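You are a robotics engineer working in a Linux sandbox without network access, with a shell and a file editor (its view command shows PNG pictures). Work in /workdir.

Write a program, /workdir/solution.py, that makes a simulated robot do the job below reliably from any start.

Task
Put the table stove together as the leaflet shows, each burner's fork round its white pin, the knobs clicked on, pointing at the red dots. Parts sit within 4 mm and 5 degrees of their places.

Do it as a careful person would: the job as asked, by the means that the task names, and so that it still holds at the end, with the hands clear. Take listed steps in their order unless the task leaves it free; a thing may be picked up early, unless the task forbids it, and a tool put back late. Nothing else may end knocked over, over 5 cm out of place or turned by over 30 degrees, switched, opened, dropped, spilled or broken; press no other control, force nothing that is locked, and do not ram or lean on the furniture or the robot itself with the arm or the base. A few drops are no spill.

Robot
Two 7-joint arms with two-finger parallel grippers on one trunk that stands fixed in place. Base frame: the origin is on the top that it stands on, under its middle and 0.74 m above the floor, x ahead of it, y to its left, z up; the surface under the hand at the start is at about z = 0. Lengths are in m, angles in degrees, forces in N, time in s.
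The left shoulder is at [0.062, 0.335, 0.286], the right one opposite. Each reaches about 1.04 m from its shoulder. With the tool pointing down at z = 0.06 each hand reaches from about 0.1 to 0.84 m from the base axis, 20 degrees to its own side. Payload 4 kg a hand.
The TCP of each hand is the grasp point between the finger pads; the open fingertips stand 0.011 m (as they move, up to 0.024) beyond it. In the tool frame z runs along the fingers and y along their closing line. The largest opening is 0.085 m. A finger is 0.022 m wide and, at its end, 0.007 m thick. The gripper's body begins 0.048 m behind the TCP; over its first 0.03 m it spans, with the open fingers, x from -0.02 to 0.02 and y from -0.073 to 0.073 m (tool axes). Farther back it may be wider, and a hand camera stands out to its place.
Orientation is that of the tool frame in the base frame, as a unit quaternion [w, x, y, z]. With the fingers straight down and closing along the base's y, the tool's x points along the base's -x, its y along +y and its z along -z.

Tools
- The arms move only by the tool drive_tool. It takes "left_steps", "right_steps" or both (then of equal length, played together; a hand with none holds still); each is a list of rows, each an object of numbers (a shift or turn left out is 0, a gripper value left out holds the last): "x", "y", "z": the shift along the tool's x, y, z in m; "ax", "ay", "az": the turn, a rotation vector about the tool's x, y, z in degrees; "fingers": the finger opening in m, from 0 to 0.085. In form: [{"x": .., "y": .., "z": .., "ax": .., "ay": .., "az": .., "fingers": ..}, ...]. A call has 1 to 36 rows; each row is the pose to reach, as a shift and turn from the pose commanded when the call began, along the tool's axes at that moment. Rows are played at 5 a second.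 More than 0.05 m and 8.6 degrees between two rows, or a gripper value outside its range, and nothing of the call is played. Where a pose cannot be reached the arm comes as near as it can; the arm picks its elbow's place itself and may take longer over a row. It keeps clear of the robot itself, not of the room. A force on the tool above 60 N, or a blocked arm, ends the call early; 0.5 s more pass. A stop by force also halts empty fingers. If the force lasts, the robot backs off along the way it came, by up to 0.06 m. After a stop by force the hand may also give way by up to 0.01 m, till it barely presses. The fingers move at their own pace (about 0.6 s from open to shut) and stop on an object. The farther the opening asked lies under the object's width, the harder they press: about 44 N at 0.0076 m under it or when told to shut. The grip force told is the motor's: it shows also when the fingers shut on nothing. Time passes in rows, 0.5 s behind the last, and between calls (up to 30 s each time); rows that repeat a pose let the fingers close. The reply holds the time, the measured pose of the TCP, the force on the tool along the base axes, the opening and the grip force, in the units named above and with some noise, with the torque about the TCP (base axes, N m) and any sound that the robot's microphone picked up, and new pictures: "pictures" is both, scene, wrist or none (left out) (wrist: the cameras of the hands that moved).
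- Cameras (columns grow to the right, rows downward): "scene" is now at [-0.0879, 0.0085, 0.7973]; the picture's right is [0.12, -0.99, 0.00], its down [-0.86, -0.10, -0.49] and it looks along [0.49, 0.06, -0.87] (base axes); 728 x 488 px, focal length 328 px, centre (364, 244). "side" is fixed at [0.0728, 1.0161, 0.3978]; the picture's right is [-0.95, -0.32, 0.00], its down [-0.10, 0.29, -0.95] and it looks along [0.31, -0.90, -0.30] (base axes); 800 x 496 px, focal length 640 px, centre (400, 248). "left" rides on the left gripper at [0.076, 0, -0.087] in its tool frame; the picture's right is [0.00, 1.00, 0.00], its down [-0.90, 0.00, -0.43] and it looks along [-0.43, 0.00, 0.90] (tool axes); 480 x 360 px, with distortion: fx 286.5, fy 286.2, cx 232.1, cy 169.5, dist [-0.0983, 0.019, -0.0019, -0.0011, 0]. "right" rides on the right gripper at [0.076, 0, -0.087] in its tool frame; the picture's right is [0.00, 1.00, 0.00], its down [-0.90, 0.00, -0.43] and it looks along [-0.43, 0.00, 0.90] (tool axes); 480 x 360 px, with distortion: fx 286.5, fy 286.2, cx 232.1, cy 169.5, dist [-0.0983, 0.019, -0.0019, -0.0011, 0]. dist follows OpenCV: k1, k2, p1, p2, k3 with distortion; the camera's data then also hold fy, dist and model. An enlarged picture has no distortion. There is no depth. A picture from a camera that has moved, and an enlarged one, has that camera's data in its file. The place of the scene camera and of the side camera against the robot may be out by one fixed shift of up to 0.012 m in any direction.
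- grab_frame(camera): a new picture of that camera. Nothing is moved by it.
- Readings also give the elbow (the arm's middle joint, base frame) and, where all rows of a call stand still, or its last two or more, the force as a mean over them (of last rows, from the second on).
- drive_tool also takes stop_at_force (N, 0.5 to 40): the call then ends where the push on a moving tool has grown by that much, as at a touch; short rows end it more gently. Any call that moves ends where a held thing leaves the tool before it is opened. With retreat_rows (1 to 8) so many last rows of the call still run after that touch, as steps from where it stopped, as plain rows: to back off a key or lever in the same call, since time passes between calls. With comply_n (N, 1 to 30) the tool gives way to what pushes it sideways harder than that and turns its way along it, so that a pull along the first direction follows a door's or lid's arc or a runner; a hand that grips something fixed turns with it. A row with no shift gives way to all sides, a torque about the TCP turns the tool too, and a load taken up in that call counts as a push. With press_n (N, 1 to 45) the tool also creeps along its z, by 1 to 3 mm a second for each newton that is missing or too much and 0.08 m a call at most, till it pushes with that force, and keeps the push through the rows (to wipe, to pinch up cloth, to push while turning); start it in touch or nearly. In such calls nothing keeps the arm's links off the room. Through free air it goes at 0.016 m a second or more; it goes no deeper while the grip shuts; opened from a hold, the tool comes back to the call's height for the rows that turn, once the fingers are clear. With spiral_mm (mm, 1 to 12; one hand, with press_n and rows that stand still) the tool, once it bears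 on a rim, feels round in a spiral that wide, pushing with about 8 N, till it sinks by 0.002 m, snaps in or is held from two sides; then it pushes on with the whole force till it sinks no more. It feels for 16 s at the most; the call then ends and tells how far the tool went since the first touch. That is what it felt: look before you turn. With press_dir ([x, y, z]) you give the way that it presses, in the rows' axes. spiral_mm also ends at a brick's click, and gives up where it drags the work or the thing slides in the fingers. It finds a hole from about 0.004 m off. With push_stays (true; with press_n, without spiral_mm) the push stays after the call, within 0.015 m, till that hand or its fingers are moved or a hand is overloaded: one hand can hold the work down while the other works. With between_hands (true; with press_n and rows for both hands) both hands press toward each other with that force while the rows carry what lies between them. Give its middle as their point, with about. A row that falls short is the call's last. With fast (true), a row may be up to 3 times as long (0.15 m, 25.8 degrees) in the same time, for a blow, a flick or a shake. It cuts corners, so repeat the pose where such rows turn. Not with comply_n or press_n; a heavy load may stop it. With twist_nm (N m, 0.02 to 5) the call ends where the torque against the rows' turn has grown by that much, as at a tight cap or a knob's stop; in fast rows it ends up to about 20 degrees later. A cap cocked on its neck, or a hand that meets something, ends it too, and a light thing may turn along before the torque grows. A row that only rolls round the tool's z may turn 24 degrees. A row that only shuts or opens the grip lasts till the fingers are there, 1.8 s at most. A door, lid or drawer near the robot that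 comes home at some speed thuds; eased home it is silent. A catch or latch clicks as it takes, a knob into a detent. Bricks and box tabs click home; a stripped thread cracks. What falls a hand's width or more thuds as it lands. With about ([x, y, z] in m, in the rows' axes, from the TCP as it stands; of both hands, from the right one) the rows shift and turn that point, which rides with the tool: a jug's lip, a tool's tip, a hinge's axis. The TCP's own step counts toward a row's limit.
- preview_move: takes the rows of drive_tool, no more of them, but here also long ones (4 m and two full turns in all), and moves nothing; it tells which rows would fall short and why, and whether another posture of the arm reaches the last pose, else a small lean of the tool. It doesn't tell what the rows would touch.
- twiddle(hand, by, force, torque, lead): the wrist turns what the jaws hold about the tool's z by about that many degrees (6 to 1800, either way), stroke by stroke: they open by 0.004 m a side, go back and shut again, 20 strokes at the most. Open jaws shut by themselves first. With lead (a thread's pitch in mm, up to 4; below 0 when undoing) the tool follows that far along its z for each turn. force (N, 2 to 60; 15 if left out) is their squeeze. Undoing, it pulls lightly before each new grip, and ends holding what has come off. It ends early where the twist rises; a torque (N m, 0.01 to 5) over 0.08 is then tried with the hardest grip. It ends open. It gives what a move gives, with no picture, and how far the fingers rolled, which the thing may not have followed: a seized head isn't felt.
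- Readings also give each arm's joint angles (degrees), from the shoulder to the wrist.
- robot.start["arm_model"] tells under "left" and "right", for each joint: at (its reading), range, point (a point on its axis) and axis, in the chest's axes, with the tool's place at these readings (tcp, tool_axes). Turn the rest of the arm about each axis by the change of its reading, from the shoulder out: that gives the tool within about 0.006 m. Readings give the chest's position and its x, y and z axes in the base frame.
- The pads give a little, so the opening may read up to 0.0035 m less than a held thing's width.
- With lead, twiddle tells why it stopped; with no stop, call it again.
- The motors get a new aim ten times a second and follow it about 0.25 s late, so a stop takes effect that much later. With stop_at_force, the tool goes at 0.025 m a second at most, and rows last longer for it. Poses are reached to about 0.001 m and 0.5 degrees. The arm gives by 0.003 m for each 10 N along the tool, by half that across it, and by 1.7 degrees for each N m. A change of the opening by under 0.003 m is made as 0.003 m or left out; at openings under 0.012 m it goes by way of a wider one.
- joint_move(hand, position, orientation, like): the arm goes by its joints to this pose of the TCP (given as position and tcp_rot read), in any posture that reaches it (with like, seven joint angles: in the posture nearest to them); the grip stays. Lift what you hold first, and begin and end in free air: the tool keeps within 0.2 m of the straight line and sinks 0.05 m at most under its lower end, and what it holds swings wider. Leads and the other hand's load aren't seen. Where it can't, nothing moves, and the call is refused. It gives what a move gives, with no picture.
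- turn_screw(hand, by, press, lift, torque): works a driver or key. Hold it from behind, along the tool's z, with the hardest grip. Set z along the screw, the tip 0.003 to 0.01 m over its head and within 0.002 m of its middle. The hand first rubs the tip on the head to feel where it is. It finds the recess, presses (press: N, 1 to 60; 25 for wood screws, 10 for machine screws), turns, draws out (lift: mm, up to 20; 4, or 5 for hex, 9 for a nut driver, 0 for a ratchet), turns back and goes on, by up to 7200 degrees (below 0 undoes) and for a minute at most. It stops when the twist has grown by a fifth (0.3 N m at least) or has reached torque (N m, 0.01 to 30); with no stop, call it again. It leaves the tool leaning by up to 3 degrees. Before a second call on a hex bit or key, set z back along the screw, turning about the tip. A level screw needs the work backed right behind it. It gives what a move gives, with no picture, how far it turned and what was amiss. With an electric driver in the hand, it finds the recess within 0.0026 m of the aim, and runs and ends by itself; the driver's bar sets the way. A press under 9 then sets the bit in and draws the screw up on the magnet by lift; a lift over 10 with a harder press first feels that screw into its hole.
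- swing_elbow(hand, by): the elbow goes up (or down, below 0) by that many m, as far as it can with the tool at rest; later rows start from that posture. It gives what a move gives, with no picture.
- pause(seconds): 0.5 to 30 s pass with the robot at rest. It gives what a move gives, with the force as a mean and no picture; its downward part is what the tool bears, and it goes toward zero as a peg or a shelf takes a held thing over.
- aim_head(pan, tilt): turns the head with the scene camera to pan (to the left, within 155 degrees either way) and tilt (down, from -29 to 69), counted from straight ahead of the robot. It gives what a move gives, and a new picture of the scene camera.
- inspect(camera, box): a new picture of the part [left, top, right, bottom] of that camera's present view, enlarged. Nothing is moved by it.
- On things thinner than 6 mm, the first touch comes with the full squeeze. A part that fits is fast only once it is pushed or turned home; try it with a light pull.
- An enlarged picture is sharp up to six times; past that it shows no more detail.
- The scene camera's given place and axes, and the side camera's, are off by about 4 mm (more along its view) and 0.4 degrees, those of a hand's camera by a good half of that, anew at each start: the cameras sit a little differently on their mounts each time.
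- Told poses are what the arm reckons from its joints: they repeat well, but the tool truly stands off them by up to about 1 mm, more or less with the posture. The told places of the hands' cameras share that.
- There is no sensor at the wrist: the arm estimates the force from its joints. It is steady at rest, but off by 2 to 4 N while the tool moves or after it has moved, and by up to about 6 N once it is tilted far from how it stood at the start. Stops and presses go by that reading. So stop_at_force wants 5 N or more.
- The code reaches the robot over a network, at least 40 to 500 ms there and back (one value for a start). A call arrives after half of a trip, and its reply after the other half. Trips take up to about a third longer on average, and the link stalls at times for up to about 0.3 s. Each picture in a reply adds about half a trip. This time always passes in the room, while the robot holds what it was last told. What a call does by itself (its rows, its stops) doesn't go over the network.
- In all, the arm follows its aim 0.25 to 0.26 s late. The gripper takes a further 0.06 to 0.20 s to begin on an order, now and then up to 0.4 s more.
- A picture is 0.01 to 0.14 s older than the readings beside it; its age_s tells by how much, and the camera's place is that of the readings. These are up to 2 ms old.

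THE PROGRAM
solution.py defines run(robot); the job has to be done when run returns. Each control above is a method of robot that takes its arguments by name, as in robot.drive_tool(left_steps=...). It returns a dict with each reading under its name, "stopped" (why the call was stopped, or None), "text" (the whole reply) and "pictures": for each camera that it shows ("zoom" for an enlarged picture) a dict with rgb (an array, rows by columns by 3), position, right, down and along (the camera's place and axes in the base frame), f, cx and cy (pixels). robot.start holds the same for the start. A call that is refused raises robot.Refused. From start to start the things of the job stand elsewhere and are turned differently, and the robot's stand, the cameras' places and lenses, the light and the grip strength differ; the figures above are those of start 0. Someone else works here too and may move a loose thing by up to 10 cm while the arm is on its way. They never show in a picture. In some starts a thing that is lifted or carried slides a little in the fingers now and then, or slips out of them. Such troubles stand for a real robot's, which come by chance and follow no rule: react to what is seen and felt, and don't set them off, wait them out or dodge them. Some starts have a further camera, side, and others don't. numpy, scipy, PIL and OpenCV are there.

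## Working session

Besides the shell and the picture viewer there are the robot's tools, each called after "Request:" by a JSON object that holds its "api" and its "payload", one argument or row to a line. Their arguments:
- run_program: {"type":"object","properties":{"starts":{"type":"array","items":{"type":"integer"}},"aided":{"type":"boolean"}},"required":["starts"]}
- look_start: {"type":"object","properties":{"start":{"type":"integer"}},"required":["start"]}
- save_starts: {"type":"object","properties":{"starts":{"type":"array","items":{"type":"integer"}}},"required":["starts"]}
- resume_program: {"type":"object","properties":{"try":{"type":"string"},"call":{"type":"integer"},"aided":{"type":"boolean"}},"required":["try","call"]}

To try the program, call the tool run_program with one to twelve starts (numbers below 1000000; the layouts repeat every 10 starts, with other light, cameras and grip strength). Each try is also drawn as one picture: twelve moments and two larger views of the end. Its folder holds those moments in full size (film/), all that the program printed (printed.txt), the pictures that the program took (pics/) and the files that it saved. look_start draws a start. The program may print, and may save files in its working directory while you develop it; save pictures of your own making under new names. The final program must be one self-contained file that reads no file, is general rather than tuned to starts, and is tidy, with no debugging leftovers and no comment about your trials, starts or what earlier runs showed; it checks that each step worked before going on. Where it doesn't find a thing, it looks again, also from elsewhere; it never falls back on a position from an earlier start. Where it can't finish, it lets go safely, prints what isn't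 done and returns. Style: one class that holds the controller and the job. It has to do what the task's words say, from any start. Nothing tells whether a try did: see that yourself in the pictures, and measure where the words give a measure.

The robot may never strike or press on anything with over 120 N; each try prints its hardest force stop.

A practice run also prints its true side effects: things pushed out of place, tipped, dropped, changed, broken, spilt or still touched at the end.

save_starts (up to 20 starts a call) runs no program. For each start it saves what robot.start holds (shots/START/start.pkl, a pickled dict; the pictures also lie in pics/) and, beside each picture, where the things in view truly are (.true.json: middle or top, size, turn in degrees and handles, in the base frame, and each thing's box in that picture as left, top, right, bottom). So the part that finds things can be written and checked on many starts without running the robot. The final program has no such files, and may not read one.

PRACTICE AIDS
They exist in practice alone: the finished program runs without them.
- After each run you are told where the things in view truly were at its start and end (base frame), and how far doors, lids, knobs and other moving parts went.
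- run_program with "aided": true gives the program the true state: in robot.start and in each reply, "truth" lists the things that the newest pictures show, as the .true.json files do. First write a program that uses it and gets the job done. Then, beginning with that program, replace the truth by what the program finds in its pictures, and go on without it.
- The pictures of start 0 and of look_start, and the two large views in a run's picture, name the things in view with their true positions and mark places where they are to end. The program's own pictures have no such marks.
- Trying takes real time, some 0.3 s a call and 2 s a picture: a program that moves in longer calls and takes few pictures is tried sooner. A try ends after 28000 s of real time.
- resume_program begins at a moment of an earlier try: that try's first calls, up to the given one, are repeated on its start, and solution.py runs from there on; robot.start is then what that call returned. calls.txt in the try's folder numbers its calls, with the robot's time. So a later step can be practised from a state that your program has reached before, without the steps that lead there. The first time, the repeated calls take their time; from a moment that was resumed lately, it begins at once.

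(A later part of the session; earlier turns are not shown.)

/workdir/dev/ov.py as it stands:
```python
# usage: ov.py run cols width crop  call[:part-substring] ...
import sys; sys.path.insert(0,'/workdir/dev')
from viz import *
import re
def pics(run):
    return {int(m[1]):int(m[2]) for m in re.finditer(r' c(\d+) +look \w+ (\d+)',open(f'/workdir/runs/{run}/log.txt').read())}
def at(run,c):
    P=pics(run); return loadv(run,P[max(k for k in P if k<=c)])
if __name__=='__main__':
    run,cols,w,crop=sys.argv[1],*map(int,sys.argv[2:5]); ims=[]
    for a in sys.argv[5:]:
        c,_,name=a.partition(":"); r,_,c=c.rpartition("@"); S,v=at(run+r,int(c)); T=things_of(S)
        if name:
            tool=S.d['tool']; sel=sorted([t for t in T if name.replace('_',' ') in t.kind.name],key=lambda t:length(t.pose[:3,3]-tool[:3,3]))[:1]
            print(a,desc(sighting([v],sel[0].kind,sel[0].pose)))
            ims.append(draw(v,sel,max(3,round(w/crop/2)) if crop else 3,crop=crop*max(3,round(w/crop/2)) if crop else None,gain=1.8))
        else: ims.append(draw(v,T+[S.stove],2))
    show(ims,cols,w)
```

```bash
cd /workdir; cat src/b_see.py
```

```text
# ---------------------------------------------------------------- pictures

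FAINTEST_EDGE = .045  # change of colour for each pixel, as a share of the brightness
ARM_PLAY = .5  # how far a hand may truly stand off its told place


def slopes(rgb):
    """The colour gradients, a weight that evens out brightness, and the edges' doubled directions."""
    smooth = cv2.GaussianBlur(rgb, (0, 0), .8)
    gx, gy = (cv2.Sobel(smooth, -1, *order, scale=1 / 8) for order in ((1, 0), (0, 1)))
    weight = 1 / (cv2.GaussianBlur(rgb.mean(2), (0, 0), 2) + 30)
    xx, yy, xy = (gx * gx).sum(2), (gy * gy).sum(2), (gx * gy).sum(2)
    field = np.dstack([yy - xx, -2 * xy]) / (xx + yy + (1.5 * FAINTEST_EDGE / weight) ** 2)[..., None]
    return gx, gy, weight, field


def view_of(picture, mount):
    """A picture prepared for matching. `mount` is the correction of its camera's given place."""
    pose = shift(*1000 * np.asarray(picture['position']))
    pose[:3, :3] = Rotation.from_matrix(np.transpose([picture['right'], picture['down'], picture['along']])).as_matrix()
    rgb = picture['rgb'].astype(np.float32)
    gx, gy, weight, field = slopes(rgb)
    free = np.zeros(rgb.shape[:2], np.uint8)
    free[3:-3, 3:-3] = 1
    return SimpleNamespace(pose=pose @ mount, f=picture['f'], centre=np.array([picture['cx'], picture['cy']]) - .5,
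                           rgb=rgb, gx=gx, gy=gy, weight=weight, field=field, free=free, outlined=False)


def seen_from(view, pose):
    return SimpleNamespace(**{**vars(view), 'pose': pose})


def pixels(view, points):
    local = moved(inv(view.pose), points)
    return local[..., :2] / np.maximum(local[..., 2:], 1) * view.f + view.centre


def pixel_size(view, points):
    return np.maximum(moved(inv(view.pose), points)[..., 2], 1) / view.f


def lookup(image, spots):
    """The pixels nearest to the spots; the picture's border stands for all that lies outside."""
    row, column = (np.clip(spots[..., 1 - axis] + .5, 0, image.shape[axis] - 1).astype(int) for axis in (0, 1))
    return image[row, column]


def blank_out(view, balls):
    """Marks as hidden what lies behind the hull of these balls (x, y, z, radius)."""
    circle = turn(Z, np.arange(0, 360, 30))[:, :2, 0]
    radii = balls[:, 3] / pixel_size(view, balls[:, :3]) + 3
    rim = pixels(view, balls[:, :3])[:, None] + radii[:, None, None] * circle
    cv2.fillConvexPoly(view.free, cv2.convexHull(np.clip(rim, -9999, 9999).reshape(-1, 2).astype(np.int32)), 0)


def in_sight(view, points, others):
    """Which points lie in the picture with neither the fingers nor one of the other things before them."""
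    seen = lookup(view.free, pixels(view, points)) > 0
    for other in others:
        local = moved(inv(other.pose), np.vstack([points[seen], view.pose[:3, 3]]))
        rays = local[-1] - local[:-1]
        seen[seen] = ~pierced(other.kind.prisms, local[:-1], unit(rays), 1.5, length(rays)[:, None])
    return seen


def own_edges(kind, eye, outlined):
    """The edge points that show from a point of the kind's frame, by number, and which side of each is the brighter.

    These are the rims of the faces turned that way and the contour of what is black, or of the whole if `outlined`.
    """
    rays = unit(eye - kind.points)
    rim = (kind.look != UNSEEN) & (kind.look != BLACK) & (kind.facing != 0) & (kind.facing * rays[:, Z] > -.25)
    index = np.flatnonzero((rim | (kind.look == BLACK) | outlined) & (abs((kind.ways * rays).sum(1)) < .93))
    index = index[~pierced(kind.prisms, kind.points[index], rays[index], 1.5)]
    points, rays, look = kind.points[index], rays[index], kind.look[index]
    side = unit(np.cross(kind.ways[index], rays))
    solid = kind.prisms[(kind.prisms[:, 8] == BLACK) | outlined]
    contour = pierced(solid, points - .4 * side, rays) * 1. - pierced(solid, points + .4 * side, rays)
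    keep = rim[index] | (contour != 0)
    return index[keep], np.select([look == BLACK, look == WHITE], [contour, -1.], 0)[keep]


def visible_edges(view, kind, pose, others=()):
    """The edge points that should show in the view, in the kind's frame; the telling ones give away its way round."""
    index, brighter = own_edges(kind, (inv(pose) @ view.pose)[:3, 3], view.outlined or tilt_of(pose) > 20)
    seen = in_sight(view, moved(pose, kind.points[index]), others)
    index = index[seen]
    pixel = float(np.median(pixel_size(view, moved(pose, kind.points[index] if len(index) else kind.points))))
    return SimpleNamespace(points=kind.points[index], ways=kind.ways[index], brighter=brighter[seen],
                           telling=kind.look[index] >= WHITE, pixel=pixel)


def projected(view, poses, edges):
    spots = pixels(view, moved(poses, edges.points))
    return spots, unit(pixels(view, moved(poses, edges.points + .5 * edges.ways)) - spots)


def doubled(ways):
    return np.stack([ways[..., 0] ** 2 - ways[..., 1] ** 2, 2 * ways[..., 0] * ways[..., 1]], -1)


def agreement(view, edges, poses, blur):
    """For each pose, how well each edge point lies on an edge of the picture that runs the same way."""
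    spots, ways = projected(view, poses, edges)
    field = cv2.GaussianBlur(view.field, (0, 0), blur) if blur > .5 else view.field
    return (lookup(field, spots) * doubled(ways)).sum(-1) * lookup(view.free, spots)


def nearest_edges(view, pose, edges, reach):
    """Looks across each edge point for the picture's edge. Returns its pixel, the normal and whether it is there."""
    spots, ways = projected(view, pose, edges)
    normals = ways[:, ::-1] * (-1, 1)
    offsets = steps(reach + 1, .5)
    probe = (spots[:, None] + offsets[:, None] * normals[:, None]).astype(np.float32)
    gx, gy = (cv2.remap(image, probe, None, cv2.INTER_CUBIC) for image in (view.gx, view.gy))
    across, along = (gx * axis[:, None, :1] + gy * axis[:, None, 1:] for axis in (normals, ways))
    size = length(across)
    strength = (size - length(along)) * lookup(view.weight, probe)
    peak = (size >= np.roll(size, 1, 1)) & (size > np.roll(size, -1, 1)) & (strength > FAINTEST_EDGE)
    peak[:, [0, -1]] = False
    strength *= np.where(across.sum(2) * edges.brighter[:, None] < 0, .4, 1)
    merit = np.where(peak, np.sqrt(abs(strength)) * np.exp(-(offsets / reach) ** 2), 0)
    best, row = np.clip(merit.argmax(1), 1, len(offsets) - 2), np.arange(len(spots))
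    before, at, after = (size[row, best + i] for i in (-1, 0, 1))
    offset = offsets[best] + .25 * np.clip((before - after) / (before - 2 * at + after - 1e-6), -1, 1)
    return spots + offset[:, None] * normals, normals, peak.any(1)


def adjust(views, kind, place, spread, reaches, others=()):
    """Fits a kind's edges to the views by robust least squares.

    `place(x)` gives the thing's pose and a correction of the camera's mount for the unknowns x, whose
    likely sizes are `spread`. `reaches` tell how far to look for edges in each round. Of several views
    each may also shift a little by itself. Returns the pose, the mount and the views as corrected.
    """
    count = len(spread)
    spread = np.r_[spread, np.full(3 * len(views), ARM_PLAY * (len(views) > 1))]
    changes = np.diag(spread)[spread > 0]

    def state(x):
        pose, mount = place(x[:count])
        return pose, mount, [seen_from(view, view.pose @ mount @ play)
                             for view, play in zip(views, shift(*x[count:].reshape(-1, 3).T))]

    def misses(x, matches):
        pose, _, corrected = state(x)
        return np.concatenate([((pixels(corrected[i], moved(pose, points)) - spots) * normals).sum(1)
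                               for i, points, spots, normals, _ in matches])

    weights = np.zeros(len(changes))
    for reach in reaches:
        x, matches = weights @ changes, []
        pose, _, corrected = state(x)
        for i, view in enumerate(corrected):
            edges = visible_edges(view, kind, pose, others)
            if len(edges.points):
                span = max(reach / edges.pixel, 1.5)
                spots, normals, there = nearest_edges(view, pose, edges, span)
                matches.append((i, edges.points[there], spots[there], normals[there], span))
        if not matches:
            break
        scale = np.concatenate([np.full(len(points), span / 3) for _, points, _, _, span in matches])
        miss = misses(x, matches)
        slope = np.transpose([(misses(x + .01 * change, matches) - miss) / .01 for change in changes])
        step = np.zeros(len(weights))
        for _ in range(6):
            weighted = slope.T * (.3 / (scale ** 2 + (miss + slope @ step) ** 2))
            step = -np.linalg.solve(weighted @ slope + np.eye(len(step)), weighted @ miss + weights)
        weights += step
    return state(weights @ changes)


def sighting(views, kind, pose, others=()):
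    """A thing at this pose, with the share of its visible edges that the pictures bear out."""
    found, hits, telling = thing(kind, pose), [], []
    for view in views:
        edges = visible_edges(view, kind, pose, others)
        found.pixel, slack = edges.pixel, max(.55 / edges.pixel, 1.)
        if len(edges.points) > 8:
            spots, _, there = nearest_edges(view, pose, edges, slack)
            there &= length(spots - pixels(view, moved(pose, edges.points))) < slack
            hits, telling = hits + list(there), telling + list(there[edges.telling])
    found.count, found.share = len(hits), np.mean(hits or [0])
    found.marked = np.mean(telling) if len(telling) > 6 else 0.
    found.shown = max((in_sight(view, moved(pose, kind.points[::5]), others).mean() for view in views), default=0)
    found.evidence = found.count * kind.pitch * (found.share - .45)
    return found


def strongest(sightings):
    """The sighting with the most evidence, or None."""
    return max(sightings, key=lambda found: found.evidence, default=None)


def refined(views, kind, pose, spread, reaches, others=(), pivot=None):
    """The sighting after a fit. The spread is meant along the axes of `pivot`, or else those of the base."""
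    pivot = shift(*pose[:3, 3]) if pivot is None else pivot
    local = inv(pivot) @ pose
    fitted, _, views = adjust(views, kind, lambda x: (pivot @ pose_of(x) @ local, np.eye(4)), spread, reaches, others)
    return sighting(views, kind, fitted, others)


def best_of(view, kind, pose, poses, pitch, others=()):
    """Of the poses near a pose, the one that suits the picture best, and how well."""
    edges = visible_edges(view, kind, pose, others)
    if not len(edges.points):
        return 0., pose
    scores = (agreement(view, edges, poses, .4 * pitch / edges.pixel) - .4).sum(-1)
    return scores.max(), poses[scores.argmax()]


def settle(view, kind, pose, reach, turns=(0,), others=()):
    """Finds a resting thing that lies within `reach` of a pose and is turned about its axis by one of `turns`."""
    pitch = max(reach / 4, 1.)
    shifts = shift(*grid(steps(reach, pitch), steps(reach, pitch)))
    tries = [best_of(view, kind, turned, shifts @ turned, pitch, others) for turned in pose @ turn(Z, turns)]
    pose = max(tries, key=lambda attempt: attempt[0])[1]
    spread = 4, 4, 0, 0, 0, 5 * bool(kind.fold or tilt_of(pose))
    return refined([view], kind, pose, spread, (pitch + 1, 1.5, 1, .7), others)


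def plan_view(view, image, area, height, pitch):
    """The image as seen from above on the plane at `height`, over area = (x0, y0, x1, y1)."""
    to_camera = inv(view.pose) @ shift(area[0], area[1], height)
    lens = np.array([[view.f, 0, view.centre[0]], [0, view.f, view.centre[1]], [0, 0, 1]])
    size = tuple(int((area[i + 2] - area[i]) / pitch) + 1 for i in (0, 1))
    return cv2.warpPerspective(image, lens @ to_camera[:3, [0, 1, 3]] * (pitch, pitch, 1), size,
                               flags=cv2.INTER_LINEAR | cv2.WARP_INVERSE_MAP)


def candidates(view, kind, area, height, count):
    """Poses in the area at which the kind's main outline may lie, best first."""
    size = kind.high[0] - kind.low[0]
    pitch, z = (4. if size > 140 else 1.5), height + kind.plane
    area = np.add(area, np.multiply((-1, -1, 1, 1), size / 2))
    pixel = float(np.median(pixel_size(view, np.array([[*area[:2], z], [*area[2:], z]]))))
    rgb = cv2.GaussianBlur(view.rgb, (0, 0), np.clip(.4 * pitch / pixel, .3, 4))
    field = slopes(plan_view(view, rgb, area, z, pitch))[3] * plan_view(view, view.free, area, z, pitch)[..., None]
    low, high = kind.prisms[kind.owner, 6:8].T
    cut = (low <= kind.plane) & (kind.plane <= high) & (kind.facing > 0)
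    half = int(length(kind.points[:, :2]).max() / pitch) + 2
    angles = np.arange(0, 360 / kind.fold, 330 / size ** .8) if size > 140 else [0]
    scores = []
    for angle in angles:
        spots = np.round(moved(turn(Z, angle), kind.points[cut])[:, :2] / pitch).astype(int) + half
        kernel = np.zeros((2 * half + 1, 2 * half + 1, 2), np.float32)
        np.add.at(kernel, (spots[:, 1], spots[:, 0]), doubled(moved(turn(Z, angle), kind.ways[cut])) / cut.sum())
        scores.append(sum(cv2.filter2D(field[..., i], -1, kernel[..., i], borderType=cv2.BORDER_CONSTANT)
                          for i in (0, 1)))
    score, which = np.max(scores, 0), np.argmax(scores, 0)
    poses = []
    while len(poses) < count and score.max() > .1:
        row, column = np.unravel_index(score.argmax(), score.shape)
        place = shift(area[0] + column * pitch, area[1] + row * pitch, height)
        poses.append(place @ turn(Z, angles[which[row, column]]))
        cv2.circle(score, (int(column), int(row)), int(max(14, size / 8) / pitch), 0, -1)
    return poses


def greenness(rgb):
    red, green, blue = np.moveaxis(np.log(rgb + 8), -1, 0)
    return np.minimum(green - (red + blue) / 2, 2 * (green - red))


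def colour_fits(view, kind, pose):
    """Whether some of the part has its kind's colour; glare may whiten the rest."""
    points = np.transpose(grid(*np.linspace(kind.low, kind.high, 17).T))
    spots = pixels(view, moved(pose, points[distance(kind.prisms, points) < -1]))
    colours = lookup(view.rgb, spots)[lookup(view.free, spots) > 0]
    if len(colours) < 5:
        return kind.radius > 60
    yellowness = np.percentile((colours[:, 0] - colours[:, 2]) / (colours[:, 0] + colours[:, 2] + 20), 85)
    if kind in FLAME_RINGS:
        return yellowness > .14
    dark = np.percentile(colours.mean(1), 20) < .7 * np.median(view.rgb[::8, ::8])
    if kind is SUPPORT:  # its thin bars take on the colour behind them
        return dark
    green = np.percentile(greenness(colours), 25) > .22
    return not green and (yellowness < .3 or kind is KNOB_RING) and (dark or kind not in (*CAPS, KNOB))


def coloured(views, kind, pose):
    """Whether the part has its kind's colour in at least half of the views."""
    return 2 * sum(colour_fits(view, kind, pose) for view in views) >= len(views)


def recognise(view, kind, pose, reach, others=()):
    """The part of this kind that rests about there, turned any way, or None."""
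    if kind is SUPPORT:
        found = settle(view, kind, pose, reach + 6, steps(9, 3), others)
    elif kind is KNOB and tilt_of(pose) < 10:
        found = settle(view, kind, pose, reach + 4, np.arange(0, 360, 12), others)
    else:
        found = settle(view, kind, pose, reach, (0,), others)
    if kind in BURNERS and found.share > .4:
        turned = settle(view, kind, found.pose, 0, np.arange(0, 360, 2), others)
        found = turned if turned.marked > .5 else found
    return found if found.share > .55 and found.shown > .45 else None


def parts_in(view, kinds, area, others):
    """The parts that stand on the table within the area; where two readings overlap the stronger counts."""
    found = []
    for kind in kinds:
        for pose in candidates(view, kind, area, 0, 7):
            if in_sight(view, moved(pose, kind.points[::9]), others).mean() > .4:
                part = recognise(view, kind, pose, 7, others)
                sure = part and part.share > .62 and (kind.fold != 1 or part.marked > .5)
                if sure and colour_fits(view, kind, part.pose):
                    found.append(part)
    kept = []
    for part in sorted(found, key=lambda part: -part.evidence):
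        if not any(overlap(part, other) for other in kept):
            kept.append(part)
    return kept


def overlap(a, b):
    return apart(a.pose, b.pose) < .75 * (a.kind.radius + b.kind.radius) and abs(a.pose[2, 3] - b.pose[2, 3]) < 30


def unexplained(view, others):
    """The view with the edges of known things blanked out."""
    free = view.free.copy()
    for other in others:
        if other.kind.pitch < 20:
            points, ways = moved(other.pose, other.kind.points), other.kind.ways @ other.pose[:3, :3].T
            seen = in_sight(view, points, others) & (other.kind.facing != 0)
            ends = pixels(view, points[seen, None] + ways[seen, None] * np.array([[-.8], [.8]]) * other.kind.pitch)
            width = np.clip(2.5 / np.median(pixel_size(view, points)), 2, 9)
            cv2.polylines(free, ends.round().astype(np.int32), False, 0, int(width))
    return SimpleNamespace(**{**vars(view), 'free': free, 'field': view.field * free[..., None], 'outlined': True})


def resting_places(views, kind, centre, reach, bearers):
    """Points within reach at which the middle of a fallen part may be: just over a bearer, and among edges."""
    pitch = kind.radius / 4.5
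    offsets = steps(reach, pitch)
    places = np.transpose(grid(centre[X] + offsets, centre[Y] + offsets, np.arange(4, 185, pitch)))
    gap = np.full(len(places), np.inf)
    for bearer in bearers:
        local = moved(inv(bearer.pose), places)
        near = np.maximum(bearer.kind.low - local, local - bearer.kind.high).max(1) < kind.radius + 8
        gap[near] = np.minimum(gap[near], distance(bearer.kind.prisms, local[near]))
    places = places[(gap > -1) & (gap < min(kind.radius + 8, 50)) & (length(places[:, :2] - centre[:2]) < reach)]
    votes = 0
    for view in views:
        size = int(2.2 * kind.radius / pixel_size(view, centre[None])[0])
        votes += lookup(cv2.blur(length(view.field), (size, size)) * size, pixels(view, places)) > 3.5
    return places[votes >= 2]


def aspects(kind, count):
    """For every direction of view, by slope and bearing: some of the edge points that show, and how many do."""
    eyes = (turn(Z, np.arange(0, 360, 15)) @ turn(Y, np.arange(0, 181, 12))[:, None])[..., :3, Z]
    shown = [own_edges(kind, 300 * eye, True)[0] for eye in eyes.reshape(-1, 3)]
    shown = [index[kind.look[index] < WHITE] for index in shown]
    samples = [index[np.linspace(0, len(index) - 1, count).astype(int)] for index in shown]
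    return np.reshape(samples, eyes.shape[:2] + (count,)), np.reshape([len(index) for index in shown], eyes.shape[:2])


def likeness(view, kind, poses, samples, counts, blur):
    """How well the edges that would show at each pose suit the picture, give or take `blur`."""
    blur = max(blur / np.median(pixel_size(view, poses[:, :3, 3])), .3)
    field = cv2.GaussianBlur(view.field, (0, 0), blur)
    field /= np.hypot(length(field), .4 / np.hypot(1, .85 * blur))[..., None]
    scores = []
    for some in np.array_split(poses, len(poses) // 20000 + 1):
        x, y, z = unit((view.pose[:3, 3] - some[:, None, :3, 3]) @ some[:, :3, :3])[:, 0].T
        aspect = tuple(np.rint(np.degrees([np.arccos(z) / 12, np.arctan2(y, x) / 15])).astype(int))
        edges = SimpleNamespace(points=kind.points[samples[aspect]], ways=kind.ways[samples[aspect]])
        spots, ways = projected(view, some, edges)
        fits = ((lookup(field, spots) * doubled(ways)).sum(-1) - .3) * lookup(view.free, spots)
        scores.append(fits.mean(1) * np.sqrt(counts[aspect]))
    return np.concatenate(scores)


def likely_poses(views, kind, places):
    """Tries the part at the places in all manner of attitudes, and breeds ever finer changes of the best."""
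    chance = np.random.default_rng(0)
    middle = shift(z=np.mean(kind.waist[:2]))
    samples, counts = aspects(kind, 120)
    tries = np.clip(60 * len(places), 4000 * int(kind.radius), 500000)
    poses = shift(*places[chance.integers(len(places), size=tries)].T)
    attitudes = chance.normal(size=(len(poses), 4))
    attitudes[::2 if kind.radius > 60 else 6, :2] *= .25  # a good share of the tries is nearly level
    poses[:, :3, :3] = Rotation.from_quat(attitudes).as_matrix()
    rounds = (7, 5, 3000, 30), (10, 3, 700, 70), (16, 2, 150, 150), (26, 1, 60, 200), (40, 1, 8, 1)
    for fineness, skip, kept, brood in rounds:
        blur = kind.radius / fineness
        scores = sum(likeness(view, kind, poses @ inv(middle), samples[..., ::skip], counts, blur) for view in views)
        poses = poses[np.argsort(-scores)]
        niches = np.c_[poses[:, :3, 3] / kind.radius * 2.5, poses[:, :3, Z] * 1.5].round()
        best = poses[np.sort(np.unique(niches, axis=0, return_index=True)[1])[:kept]]
        twists = chance.normal(size=(brood, len(best), 6)) * np.repeat((.8 * blur, 70 / fineness), 3)
        twists[0] = 0
        poses = (best @ pose_of(twists)).reshape(-1, 4, 4)
    return np.concatenate([best, best @ turn(Y, 180)]) @ inv(middle)


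def gap_over(bearers, kind, poses):
    """For each pose, how far a part would float over the nearest bearer; below zero it would sink in."""
    points = moved(poses, kind.points[::2])
    return np.min([distance(bearer.kind.prisms, moved(inv(bearer.pose), points)).min(-1) for bearer in bearers], 0)


def fallen_part(views, kind, centre, reach, others, table):
    """The best reading of a part that lies any way up within reach of a point, or None."""
    if len(views) < 2:
        return None
    views = [unexplained(view, others) for view in views]
    bearers = [table] + [other for other in others if other.kind in (STOVE, *PARTS)
                         and length(other.pose[:2, 3] - centre[:2]) < reach + 2 * other.kind.radius + 2 * kind.radius]
    places = resting_places(views, kind, centre, reach, bearers)
    found = []
    for pose in likely_poses(views, kind, places) if len(places) else ():
        part = refined(views, kind, pose, (3, 3, 3, 6, 6, 6), (4, 2.5, 1.5, 1), others)
        if kind.fold == 1 and part.share > .35:
            turned = part.pose @ turn(Z, np.arange(0, 360, 180 if kind is KNOB else 3))
            gaps = gap_over(bearers, kind, turned)
            pose = max(turned[gaps > min(gaps.max(), 0) - 2.5],
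                       key=lambda pose: sum(best_of(view, kind, pose, pose[None], 1.5)[0] for view in views))
            part = refined(views, kind, pose, (3, 3, 3, 6, 6, 6), (1.5, 1, .7), others)
        gap = gap_over(bearers, kind, part.pose)
        part.merit = part.count * (part.share - .3) * (1 - np.clip(abs(gap) / 10 - .15, 0, .3))
        resting = -6 - kind.radius / 10 < gap < 7
        plain = part.share > .45 and part.count * kind.pitch > 6 * kind.radius * len(views)
        if 'SPY' in globals(): SPY(views, part, gap, others)
        if resting and plain and coloured(views, kind, part.pose):
            found.append(part)
    part = max(found, key=lambda part: part.merit, default=None)
    if part and tilt_of(part.pose) < 7 and part.pose[Z, 3] < 3.5:
        return refined(views, kind, level(part.pose), (2, 2, 0, 0, 0, 2 * bool(kind.fold)), (1.5, 1), others)
    return part


def find_table(views):
    """The green top, with x pointing away from the robot, or None."""
    area, pitch, green = (-400, -1300, 1150, 1300), 5, 0
    for view in views:
        tint = greenness(cv2.GaussianBlur(view.rgb, (0, 0), 1))
        green |= (plan_view(view, tint, area, 0, pitch) > .1).astype(np.uint8)
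    _, labels, stats, _ = cv2.connectedComponentsWithStats(cv2.morphologyEx(green, cv2.MORPH_OPEN, np.ones((9, 9))))
    large = np.flatnonzero(stats[1:, cv2.CC_STAT_AREA] > (150 / pitch) ** 2) + 1
    if not len(large):
        return None
    spots = np.argwhere(np.isin(labels, large))[:, ::-1] * pitch + area[:2]
    centre, size, angle = cv2.minAreaRect(spots.astype(np.float32))
    quarters = round(angle / 90)
    half = np.roll(size, quarters) / 2
    top = shape('table', [block(0, 0, *half, -50, 0)], 999., half=half)
    return thing(top, shift(*centre) @ turn(Z, angle - 90 * quarters))


def find_stoves(view, table):
    """Readings of a stove that stands on the table."""
    corners = moved(table.pose, np.r_[table.kind.half, 0] * [(1, 1, 0), (1, -1, 0), (-1, 1, 0), (-1, -1, 0)])[:, :2]
    area = (*corners.min(0) + 150, *corners.max(0) - 150)
    return [settle(view, STOVE, pose, 8, steps(4, 2)) for pose in candidates(view, STOVE, area, 0, 4)]


def find_leaflet(view, table, others):
    """The leaflet's board, which stands on the table and faces the robot."""
    upright = turn(Z, -90) @ turn(X, LEAFLET_SLOPE)
    x, y = grid(steps(table.kind.half[0] - 150, 8), steps(table.kind.half[1] - 200, 8))
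    rim = np.flatnonzero((LEAFLET.owner == 0) & (LEAFLET.facing > 0))[::2]
    edges = SimpleNamespace(points=LEAFLET.points[rim], ways=LEAFLET.ways[rim])
    tries = []
    for angle in steps(12, 3):
        feet = table.pose @ shift(x, y) @ turn(Z, angle)
        scores = agreement(view, edges, feet @ upright, 1.2).mean(-1)
        tries.append((scores.max(), feet[scores.argmax()]))
    foot = max(tries, key=lambda attempt: attempt[0])[1]
    return refined([view], LEAFLET, foot @ upright, (9, 9, 4, 0, 2, 2), (10, 6, 4), others, foot)
```

```bash
cd /workdir; cat dev/feat.py; echo ------; cat tmp/fa.py; echo -----; cat dev/rf.py; echo ----; cat dev/build.sh; cat dev/ed.py
```

```text
# features of all candidates of logged fallen_part calls: feat.py half
import sys; sys.path.insert(0,'/workdir/dev')
from ov import *
import core, pickle, random
random.seed(1); jobs=[]
for run in sorted(p.split('/')[-1] for a in ('019','020','021','022','023') for p in glob.glob(f'/workdir/runs/{a}*')):
    looks=[]; first=False
    for l in open(f'/workdir/runs/{run}/log.txt'):
        m=re.search(r' look \w+ (\d+)',l)
        if m: looks.append(int(m[1]))
        if '> lose' in l: first=True
        m=re.search(r'c(\d+) +fallen_part (\d) ([a-z ]+) \[([^\]]*)\] (\d+) -> (.*)',l)
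        if not m or m[5]!='115' or int(m[2])<2: continue
        none=m[6].startswith('None'); sh=re.search(r'>s([\d.]+)n',m[6])
        hard=none and (first or random.random()<.12) or (not none and (float(sh[1])<.8 or 'OFF' in m[6]))
        if hard: jobs.append((run,m[1],looks[-int(m[2]):],m[3],m[4],m[6][:4]))
        first=False
print(len(jobs),flush=True); out=[]
for run,call,looks,name,c,was in jobs[int(sys.argv[1])::2]:
    L=[loadv(run,n) for n in looks]; S=L[-1][0]; k=KIND[name]; c=np.array(c.split(),float)
    T=[t for s,_ in L for t in s.d['truth'] or [] if t['name']==k.name and not any(p.kind is k and length(middle_of(p)-1000*np.array(t['centre']))<12 for p in S.parts)]
    near=[t for t in T if length(1000*np.array(t['centre'][:2])-c[:2])<120]
    others=[S.stove]+S.room+S.parts+[thing(TRUNK,np.eye(4))]+[thing(COLUMN,shift(*SHOULDER[h][:2,3])) for h in HANDS]
    rows=[]
    def spy(views,part,gap,others):
        if part.share<.35: return
        per=[]
        for v in views:
            e=visible_edges(v,k,part.pose,others)
            if len(e.points)<=8: continue
            slack=max(.55/e.pixel,1.); sp,n,th=nearest_edges(v,part.pose,e,slack); th&=length(sp-pixels(v,moved(part.pose,e.points)))<slack
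            per.append((n,th))
        err=min([length((part.pose@shift(0,5.5*(k in BURNERS),k.high[2]/2))[:3,3]-1000*np.array(t['centre']))+abs(tilt_of(part.pose)-t['tilt'])/4 for t in T],default=999)
        rows.append(dict(pose=part.pose,share=part.share,count=part.count,gap=gap,per=per,col=[colour_fits(v,k,part.pose) for v in views],err=err,merit=part.merit,marked=part.marked))
    core.SPY=spy
    fallen_part([v for _,v in L],k,c,115,others,S.table)
    out.append(dict(run=run,call=call,name=name,n=len(L),near=near[:1],was=was,rows=rows)); pickle.dump(out,open(f'/workdir/tmp/feat{sys.argv[1]}.pkl','wb'))
print('done')
------
import sys; sys.path.insert(0,'/workdir/dev')
from ov import *
import pickle
R=[r for i in (0,1) for r in pickle.load(open(f'/workdir/tmp/feat{i}.pkl','rb'))]
def feats(r,x):
    k=KIND[r['name']]; x['ext']=x['count']*k.pitch/k.radius/r['n']
    x['var']=1-sum(length(doubled(n[t]).sum(0)) for n,t in x['per'])/max(sum(t.sum() for n,t in x['per']),1)
    x['min']=min([t.mean() for n,t in x['per']] or [0]); x['nv']=len(x['per']); x['rest']=-6-k.radius/10<x['gap']<7
def line(r,x): return f"{r['run'][-3:]} {r['call']:>4} {r['name'][:9]:9} s{x['share']:.2f} ext{x['ext']:4.1f} var{x['var']:.2f} min{x['min']:.2f} nv{x['nv']} g{x['gap']:4.0f} c{sum(x['col'])} T{tilt_of(x['pose']):.0f}"
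tr,ph=[],[]
for r in R:
    for x in r['rows']: feats(r,x)
    good=[x for x in r['rows'] if x['err']<7]; bad=[x for x in r['rows'] if x['err']>25 and x['rest'] and x['share']>.45 and x['ext']>3 and sum(x['col'])>=1]
    if good: tr.append((r,max(good,key=lambda x:x['merit'])))
    elif r['near']: print('missed',r['run'],r['call'],r['name'],r['near'][0]['centre'],r['near'][0]['tilt'])
    if bad and not good: ph.append((r,max(bad,key=lambda x:x['merit'])))
if __name__=='__main__':
    print('TRUE',len(tr))
    for r,x in tr:
        if x['share']<.6 or x['ext']<8 or x['var']<.4 or sum(x['col'])<3 or not x['rest']: print(line(r,x))
    print('PHANTOM',len(ph))
    for r,x in ph: print(line(r,x))
-----
# replays fallen_part calls of runs: rf.py RUNPREFIX kindsubstring
import sys; sys.path.insert(0,'/workdir/dev')
from ov import *
for run in sorted(p.split('/')[-1] for a in sys.argv[2:] for p in glob.glob(f'/workdir/runs/{a}*')):
    looks=[]
    for l in open(f'/workdir/runs/{run}/log.txt'):
        m=re.search(r' look \w+ (\d+)',l)
        if m: looks.append(int(m[1]))
        m=re.search(r'c(\d+) +fallen_part (\d) ([a-z ]+) \[([^\]]*)\] (\d+) -> (.*)',l)
        if not m or not re.search(sys.argv[1],m[3]) or m[5]!='115' or int(m[2])<2: continue
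        L=[loadv(run,n) for n in looks[-int(m[2]):]]; S=L[-1][0]; k=KIND[m[3]]; c=np.array(m[4].split(),float)
        T=[t for t in S.d['truth'] or [] if t['name']==k.name]
        near=[t for t in T if length(1000*np.array(t['centre'][:2])-c[:2])<125 and not any(p.kind is k and length(middle_of(p)-1000*np.array(t['centre']))<12 for p in S.parts)]
        if not near and m[6].startswith('None'): continue
        others=[S.stove]+S.room+S.parts+[thing(TRUNK,np.eye(4))]+[thing(COLUMN,shift(*SHOULDER[h][:2,3])) for h in HANDS]
        t0=time.time(); f=fallen_part([v for _,v in L],k,c,115,others,S.table)
        e=f and near and f"e{length((f.pose@shift(0,5.5*(k in BURNERS),k.high[2]/2))[:3,3]-1000*np.array(near[0]['centre'])):.1f}"
        print(run[-11:],m[1],k.name,'true',near and (near[0]['tilt'],round(near[0]['centre'][2]*1000)),'| now',f and f'T{tilt_of(f.pose):.0f} s{f.share:.2f}',e,'| was',re.sub(r'.*>|n\d+|E.*','',m[6]),f'{time.time()-t0:.0f}s',flush=True)
----
#!/bin/sh
# usage: build.sh [tail]
cd /workdir; cat src/*.py > tmp/core.py
if [ -n "$1" ]; then cat tmp/core.py "$@" > solution.py; else cp tmp/core.py solution.py; fi
python3 -m py_compile solution.py
def sub(path, old, new):
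    s=open(path).read(); assert s.count(old)==1, (s.count(old), path, old)
    open(path,'w').write(s.replace(old,new))
def between(path, start, end, new):
    s=open(path).read(); assert s.count(start)==1, (s.count(start), start); a=s.index(start); b=s.index(end,a+1) if end else len(s)
    open(path,'w').write(s[:a]+new+s[b:])
A,B,C,D=('/workdir/src/'+n for n in ('a_geo.py','b_see.py','c_ctl.py','d_job.py'))
```

```bash
cd /workdir; cat src/d_job.py
```

```text
    # ------------------------------------------------------------ picking

    def pick(self, part, station):
        """Takes the part up, measuring it on the way. Tells whether it is in the hand."""
        plan, measured = self.plan(part, station), False
        for _ in range(4):
            if not np.isfinite(plan.cost):
                return False
            hand, tool = plan.hand, part.pose @ plan.grip
            if measured and alike(self.tool(hand), tool @ HOVER, 25, 12):
                break
            self.open_to(hand, plan.opening)
            if not self.travel(hand, tool @ HOVER):
                self.failed.append((hand, tool))
                return False
            view = self.look(hand)
            self.take_stock(view)
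            if part not in self.parts:
                return False
            measured = self.measure(part, 4, view)
            if not measured and length((tool - part.pose @ plan.grip)[:3, 3]) < 25:
                self.failed.append((hand, tool))
                self.lose(part, False)
                return False
            plan = self.plan(part, station)
        else:
            return False
        self.open_to(hand, plan.opening)
        closing_in = (self.slide(hand, tool @ shift(z=-40)) and self.measure(part, 2, self.look(hand))
                      and alike(tool, part.pose @ plan.grip, 7, 7))
        tool = part.pose @ plan.grip if closing_in else tool
        if closing_in and self.slide(hand, tool @ shift(z=-22)) and self.feel(hand, tool, 1.5):
            self.fingers(hand, 0)
            if abs(self.opening(hand) - plan.width) < (3.2 if plan.width < 20 else 4.5):
                self.held = SimpleNamespace(part=part, pose=inv(plan.grip), settled=inv(plan.grip), **vars(plan))
                self.find_in_hand(self.look(hand))
                self.slide(hand, shift(z=TABLE_LEAD + 10) @ tool)
                return True
            self.fingers(hand, plan.opening)
        self.slide(hand, tool @ HOVER)
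        if closing_in:
            self.failed.append((hand, tool))
            self.lose(part, True)
        return False

    def measure(self, part, reach, view):
        """Takes a loose part's pose from a fresh view. Tells whether it may still be about where it was thought."""
        found = recognise(view, part.kind, part.pose, reach, self.screens(part))
        if found is not None:
            vars(part).update(vars(found), serial=part.serial)
        return found is not None or not standing(part)

    def find_in_hand(self, view):
        """Measures how the held part sits in the fingers, where it may have slid or pivoted. Tells whether it could."""
        held, kind, tool = self.held, self.held.part.kind, self.tool(self.held.hand)
        pose, pinch = tool @ held.settled, tool @ shift(z=fingertip(held.width) - 5)
        reaches, twists = (3, 2, 1.2, .8, .6), turn(Z, steps(12 * (kind in BURNERS), 2))
        unmoved = refined([view], kind, pose, (2, .7, .5, 1.5, 2, 1), reaches, pivot=pinch)
        for reach, pitch, tips, sags in ((5, 1, 0, 4.5), (13.5, 1.5, 55, 9)):
            along, deep = grid(steps(reach, pitch), steps(.6 * reach, pitch))
            slides = (pinch @ shift(along, 0, deep) @ inv(pinch))[:, None]
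            tip, sag = grid(steps(tips, 2.5), steps(sags * (kind is PAN), 1.5))
            tries = [best_of(view, kind, tipped, (slides @ tipped @ twists).reshape(-1, 4, 4), pitch)
                     for tipped in pinch @ turn(Y, tip) @ turn(X, sag) @ inv(pinch) @ pose]
            tries.sort(key=lambda attempt: -attempt[0])
            found = strongest(refined([view], kind, start, (3, .7, 2, 2, 3, 1), reaches, pivot=pinch)
                              for _, start in tries[:6])
            shifted = found.share > unmoved.share + .1
            found = found if shifted else unmoved
            if found.share <= .5:
                continue
            if kind in BURNERS and held.pose[X, Y] > .3:  # only a fork on the camera's side shows a twist
                start = max(found.pose @ turn(Z, steps(20, 1)), key=lambda pose: sighting([view], kind, pose).marked)
                turned = refined([view], kind, start, (1, .5, .5, 1, 1, 1), reaches[2:], pivot=pinch)
                if turned.marked > max(found.marked + .1, .5):
                    found, shifted = turned, True
            held.pose = inv(tool) @ found.pose
            held.settled = held.pose if shifted else held.settled
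            return True
        return False

    # ------------------------------------------------------------ placing

    def find_stove(self, view):
        """Takes the stove's pose from the view, if enough of it shows. A knob is aimed by its ring, too."""
        kind = STOVE_WITH_RINGS if self.held.part.kind is KNOB else STOVE
        screens = [other for other in self.screens() if other is not self.stove]
        nearby = shift(*grid(steps(5, .5), steps(5, .5))) @ self.stove.pose
        _, likeliest = best_of(view, kind, self.stove.pose, nearby, 1, screens)
        found = strongest(refined([view], kind, start, (1.2, 1.2, 0, 0, 0, .15), (2, 1.2, 1), screens)
                          for start in (self.stove.pose, likeliest))
        for reach, turns in ((16, steps(6, 1.5)), (100, steps(20, 4))):
            if found.share < .4 and found.count > 60:
                found = settle(view, kind, self.stove.pose, reach, turns, screens)
        if found.share > .5 and found.count > 24:
            change = found.pose @ inv(self.stove.pose)
            self.stove.pose = found.pose
            for part in self.parts:
                if part.station is not None:
                    part.pose = change @ part.pose

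    def bring_over(self, places, lead):
        """Carries the held part to above the handiest of these poses. Returns that pose, or None."""
        held, places = self.held, places.reshape(-1, 4, 4)
        tools = places @ inv(held.pose)
        joints = joints_for(held.hand, tools)
        cost = self.rate(held.hand, held.part, tools, lead, held.opening, True) + apart(tools, self.stove.pose) / 300
        for _ in range(8):
            if not np.isfinite(cost).any():
                break
            best = cost.argmin()
            if self.travel(held.hand, shift(z=lead + SPARE) @ tools[best]):
                return places[best]
            cost[way_length(joints, joints[best]) < 100] = np.inf
        return None

    def can_let_go(self, tool, lead):
        return np.isfinite(self.rate(self.held.hand, self.held.part, tool[None], lead, self.held.opening)[0])

    def lower(self, tool, slack):
        """Lowers the held part until it bears. Tells whether that is less than `slack` above the aim."""
        return self.feel(self.held.hand, shift(z=-4) @ tool, slack + 4)

    def click_on(self, tool):
        """Pushes the held knob down its spindle. Tells whether it was heard to click."""
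        hand, self.heard = self.held.hand, ''
        if not self.lower(tool, 9):
            return False
        for force in (28, 38):
            if 'snap' not in self.heard:
                self.slide(hand, shift(z=-force / 2.3) @ tool, stop_at_force=force)
                self.slide(hand, self.tool(hand))
        return 'snap' in self.heard

    def set_on_stove(self, station):
        """Fits the held part, aiming by where one picture shows both it and the stove. Tells whether it did."""
        held, hand, kind = self.held, self.held.hand, self.held.part.kind
        for _ in range(3):
            place = self.bring_over(self.seat(kind, station) @ same_ways(kind), kind.lead)
            if place is None:
                break
            on_stove = inv(self.stove.pose) @ place
            for _ in range(4):
                view = self.look(hand)
                known = self.find_in_hand(view)
                self.find_stove(view)
                place = self.stove.pose @ on_stove
                tool = place @ inv(held.pose)
                ready = known and self.can_let_go(tool, kind.lead)
                if not ready or alike(self.aim[hand] @ held.pose, shift(z=kind.lead) @ place, 1, 1.2):
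                    break
                self.slide(hand, shift(z=kind.lead) @ tool)
            above = self.aim[hand]
            if ready and (self.click_on(tool) if kind is KNOB else self.lower(tool, 3)):
                self.let_go(place)
                return True
            self.slide(hand, shift(z=SPARE) @ above)
            self.failed.append((hand, tool))
        return False

    def set_on_table(self, places):
        """Sets the held part down at one of these poses. Tells whether it did."""
        held, hand = self.held, self.held.hand
        for _ in range(3):
            place = self.bring_over(places, TABLE_LEAD)
            if place is None:
                break
            planned, view = place @ inv(held.pose), self.look(hand)
            self.find_in_hand(view)
            self.take_stock(view)
            tool = place @ inv(held.pose) if self.can_let_go(place @ inv(held.pose), TABLE_LEAD) else planned
            taken = any(overlap(thing(held.part.kind, place), other) for other in self.loose())
            if self.can_let_go(tool, TABLE_LEAD) and not taken:
                if self.slide(hand, shift(z=TABLE_LEAD) @ tool) and self.lower(tool, 15):
                    self.let_go(place)
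                    return True
                self.slide(hand, shift(z=TABLE_LEAD + SPARE) @ planned)
            self.failed.append((hand, planned))
        return False

    def let_go(self, pose):
        """Opens the fingers and draws them back from the part, which is now taken to have this pose."""
        held, self.held = self.held, None
        self.fingers(held.hand, held.opening)
        held.part.pose = pose
        for back in (25, 75):
            self.slide(held.hand, self.aim[held.hand] @ shift(z=-back))

    def let_go_here(self):
        """Lowers the held part onto whatever is under it, and lets go."""
        held, self.held = self.held, None
        self.slide(held.hand, shift(z=-self.tool(held.hand)[Z, 3]) @ self.tool(held.hand), stop_at_force=7)
        self.held = held
        self.let_go(self.tool(held.hand) @ held.pose)

    def put_aside(self):
        """Sets the held part on the table as nearly upright as the arm allows, or else the way it lay."""
        part, line = self.held.part, self.held.pose[Y, :3]
        spots = self.free_spots(part)[:, None] @ turn(Z, np.arange(0, 360, 20))
        slants = [pose_of([(0, 0, 0, *line * slant * side) for side in (1, -1)]) for slant in SLANTS]
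        for poses in slants + [shift(*-part.pose[:3, 3]) @ part.pose[None]]:
            if self.set_on_table(spots[:, :, None] @ shift(z=-moved(poses, part.kind.points)[..., Z].min(1)) @ poses):
                break
        else:
            self.let_go_here()
        self.lose(part, not standing(part))

    # ------------------------------------------------------------ finding again

    def lose(self, part, fallen):
        """Forgets where a part is and looks for it anew; a fallen one may lie any way up."""
        self.parts.remove(part)
        if fallen or not self.search([part.kind], part.pose, 5):
            self.find_fallen(part.kind, middle_of(part))

    def find_fallen(self, kind, near):
        """Looks from several sides for a part that may lie any way up, first near a point and then farther off."""
        cells, readings = self.table_cells(25, 30, stove_too=True), []
        for count in itertools.count():
            away = length(cells[:, :2] - near[:2])
            centre = cells[abs(away - away.min() - 70 * bool(count)).argmin()]
            cells = cells[length(cells - centre) > 105]
            on_stove = distance(STOVE.prisms, moved(inv(self.stove.pose), centre[None]))[0] < 10
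            views = self.look_round(centre + (0, 0, 80 * on_stove))
            found = fallen_part(views, kind, centre, 115, self.screens(), self.table)
            if found:
                views = self.look_round(middle_of(found), views)
                found = fallen_part(views, kind, middle_of(found), 15, self.screens(), self.table)
            readings += filter(None, [found])
            if (found and found.share > .6) or (readings and count >= 4) or not len(cells):
                self.parts += sorted(readings, key=lambda part: part.share)[-1:]
                return

    def at_seat(self, pose, kind, station):
        miss = twist_of(inv(self.seat(kind, station)) @ pose)
        turned = (miss[5] + 180 / kind.fold) % (360 / kind.fold) - 180 / kind.fold if kind.fold else 0
        aligned = tilt_of(pose) < 5 and abs(turned) < (8 if kind in BURNERS else 5)
        return aligned and length(miss[:2]) < 3.8 and abs(miss[Z]) < 2.8

    def sits_right(self, part, views):
        """Whether the views bear out that a fitted part is at its seat, as far as it shows."""
        kind, spread = part.kind, (2, 2, 1, 1, 1, 2 * bool(part.kind.fold))
        found = refined(views, kind, part.pose, spread, (2.5, 1.5, 1, .7), self.screens(part))
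        if found.count <= 20 * len(views):
            return True
        if kind in CAPS + FLAME_RINGS and not coloured(views, kind, found.pose):
            return False
        return found.share > .4 and self.at_seat(found.pose, kind, part.station)

    def fitted_at(self, station):
        """The parts that are fitted at a station, in the reverse of the leaflet's order."""
        parts = [part for part in self.parts if part.station == station]
        return sorted(parts, key=lambda part: -PARTS.index(part.kind))

    def review(self):
        """Checks the fitted parts from the top down, and looks for those that are not at their seats."""
        for station, x in enumerate(STATIONS):
            parts = self.fitted_at(station)
            views = self.look_round((self.stove.pose @ shift(x, -45, 90))[:3, 3]) if parts else []
            for part in parts:
                if not self.sits_right(part, views) and not self.sits_right(part, self.look_round(middle_of(part))):
                    self.lose(part, True)

    # ------------------------------------------------------------ the job

    def on_top_of(self, kind, station):
        """The fitted parts that follow this kind in the same pile, the topmost first."""
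        return [part for part in self.fitted_at(station)
                if part.kind.seat[Y] == kind.seat[Y] and PARTS.index(part.kind) > PARTS.index(kind)]

    def blocker(self, part, station):
        """The part that has to be lifted away before this one can be, or None."""
        movable = [other for other in self.parts if other is not part and (
            other.station is None or (other.kind not in (PAN, KNOB) and not self.on_top_of(other.kind, other.station)))]
        for other in movable:
            if not standing(part) and lies_under(part, other):
                return other
        if np.isfinite(self.plan(part, station).cost):
            return None
        everything, self.parts = self.parts, [part]
        hopeless = not np.isfinite(self.plan(part, station).cost)
        self.parts = everything
        gaps = [distance(other.kind.prisms, moved(inv(other.pose), middle_of(part)[None]))[0] for other in movable]
        if hopeless or min(gaps, default=np.inf) > part.kind.radius + 90:
            raise RuntimeError(f'the {part.kind.name} lies out of reach')
        return movable[np.argmin(gaps)]

    def carry(self, part, station):
        """Takes a part to its seat at the station, or at least to a better place on the table."""
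        part.station = None
        try:
            if not self.pick(part, station):
                return
            held = self.held
            if held.station is None:
                if held.spot is None or not self.set_on_table(held.spot @ same_ways(part.kind)):
                    self.put_aside()
                return
            if self.set_on_stove(station):
                part.station = station
                if self.sits_right(part, [self.look(held.hand)]):
                    return
            else:
                self.put_aside()
        except InterruptedError:
            held, self.held = self.held, None
            part.pose = self.tool(held.hand) @ held.pose
            self.slide(held.hand, shift(z=30) @ self.tool(held.hand))
            self.lose(part, True)
            if min(apart(part.pose, self.seat(PAN, side)) for side in (0, 1)) > 220:
                return
        self.review()

    def work_on(self, kind, station):
        """One attempt to bring a part of this kind nearer to its seat."""
        if not self.loose(kind) and not self.search([kind]):
            raise RuntimeError(f'the {kind.name} is not to be found')
        for part in self.loose(kind):
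            if self.at_seat(part.pose, kind, station):
                part.station = station
                return
        for part in self.on_top_of(kind, station):
            return self.carry(part, None)
        part = min(self.loose(kind), key=lambda part: self.plan(part, station).cost)
        for _ in range(5):
            blocker = self.blocker(part, station)
            self.carry(*(blocker, None) if blocker else (part, station))
            if not blocker or part not in self.parts:
                return

    def to_do(self):
        """The leaflet's steps, as kind and station, that are still open."""
        done = [(part.kind, part.station) for part in self.parts]
        return [step for step in LEAFLET_ORDER if step not in done]

    def assemble(self):
        """Takes the leaflet's steps in their order, until a last check finds every part at its seat."""
        self.survey()
        for hand in HANDS:
            self.calibrate(hand)
        self.search(PARTS)
        attempts = []
        while self.to_do():
            kind, station = step = self.to_do()[0]
            if attempts.count(step) >= MOST_ATTEMPTS:
                raise RuntimeError(f'the {kind.name} could not be fitted')
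            attempts.append(step)
            self.work_on(kind, station)
            if not self.to_do():
                self.review()

    def run(self):
        """Does the job. However that ends, it lets go safely and takes the hands clear."""
        try:
            self.assemble()
            print('The stove is put together.')
        except Exception as trouble:
            print(f'Stopped: {trouble}. Not fitted:', ', '.join(kind.name for kind, _ in self.to_do()) or 'none')
        if self.held:
            self.let_go_here()
        for hand in HANDS:
            self.park(hand)


def run(robot):
    StoveAssembly(robot).run()
```

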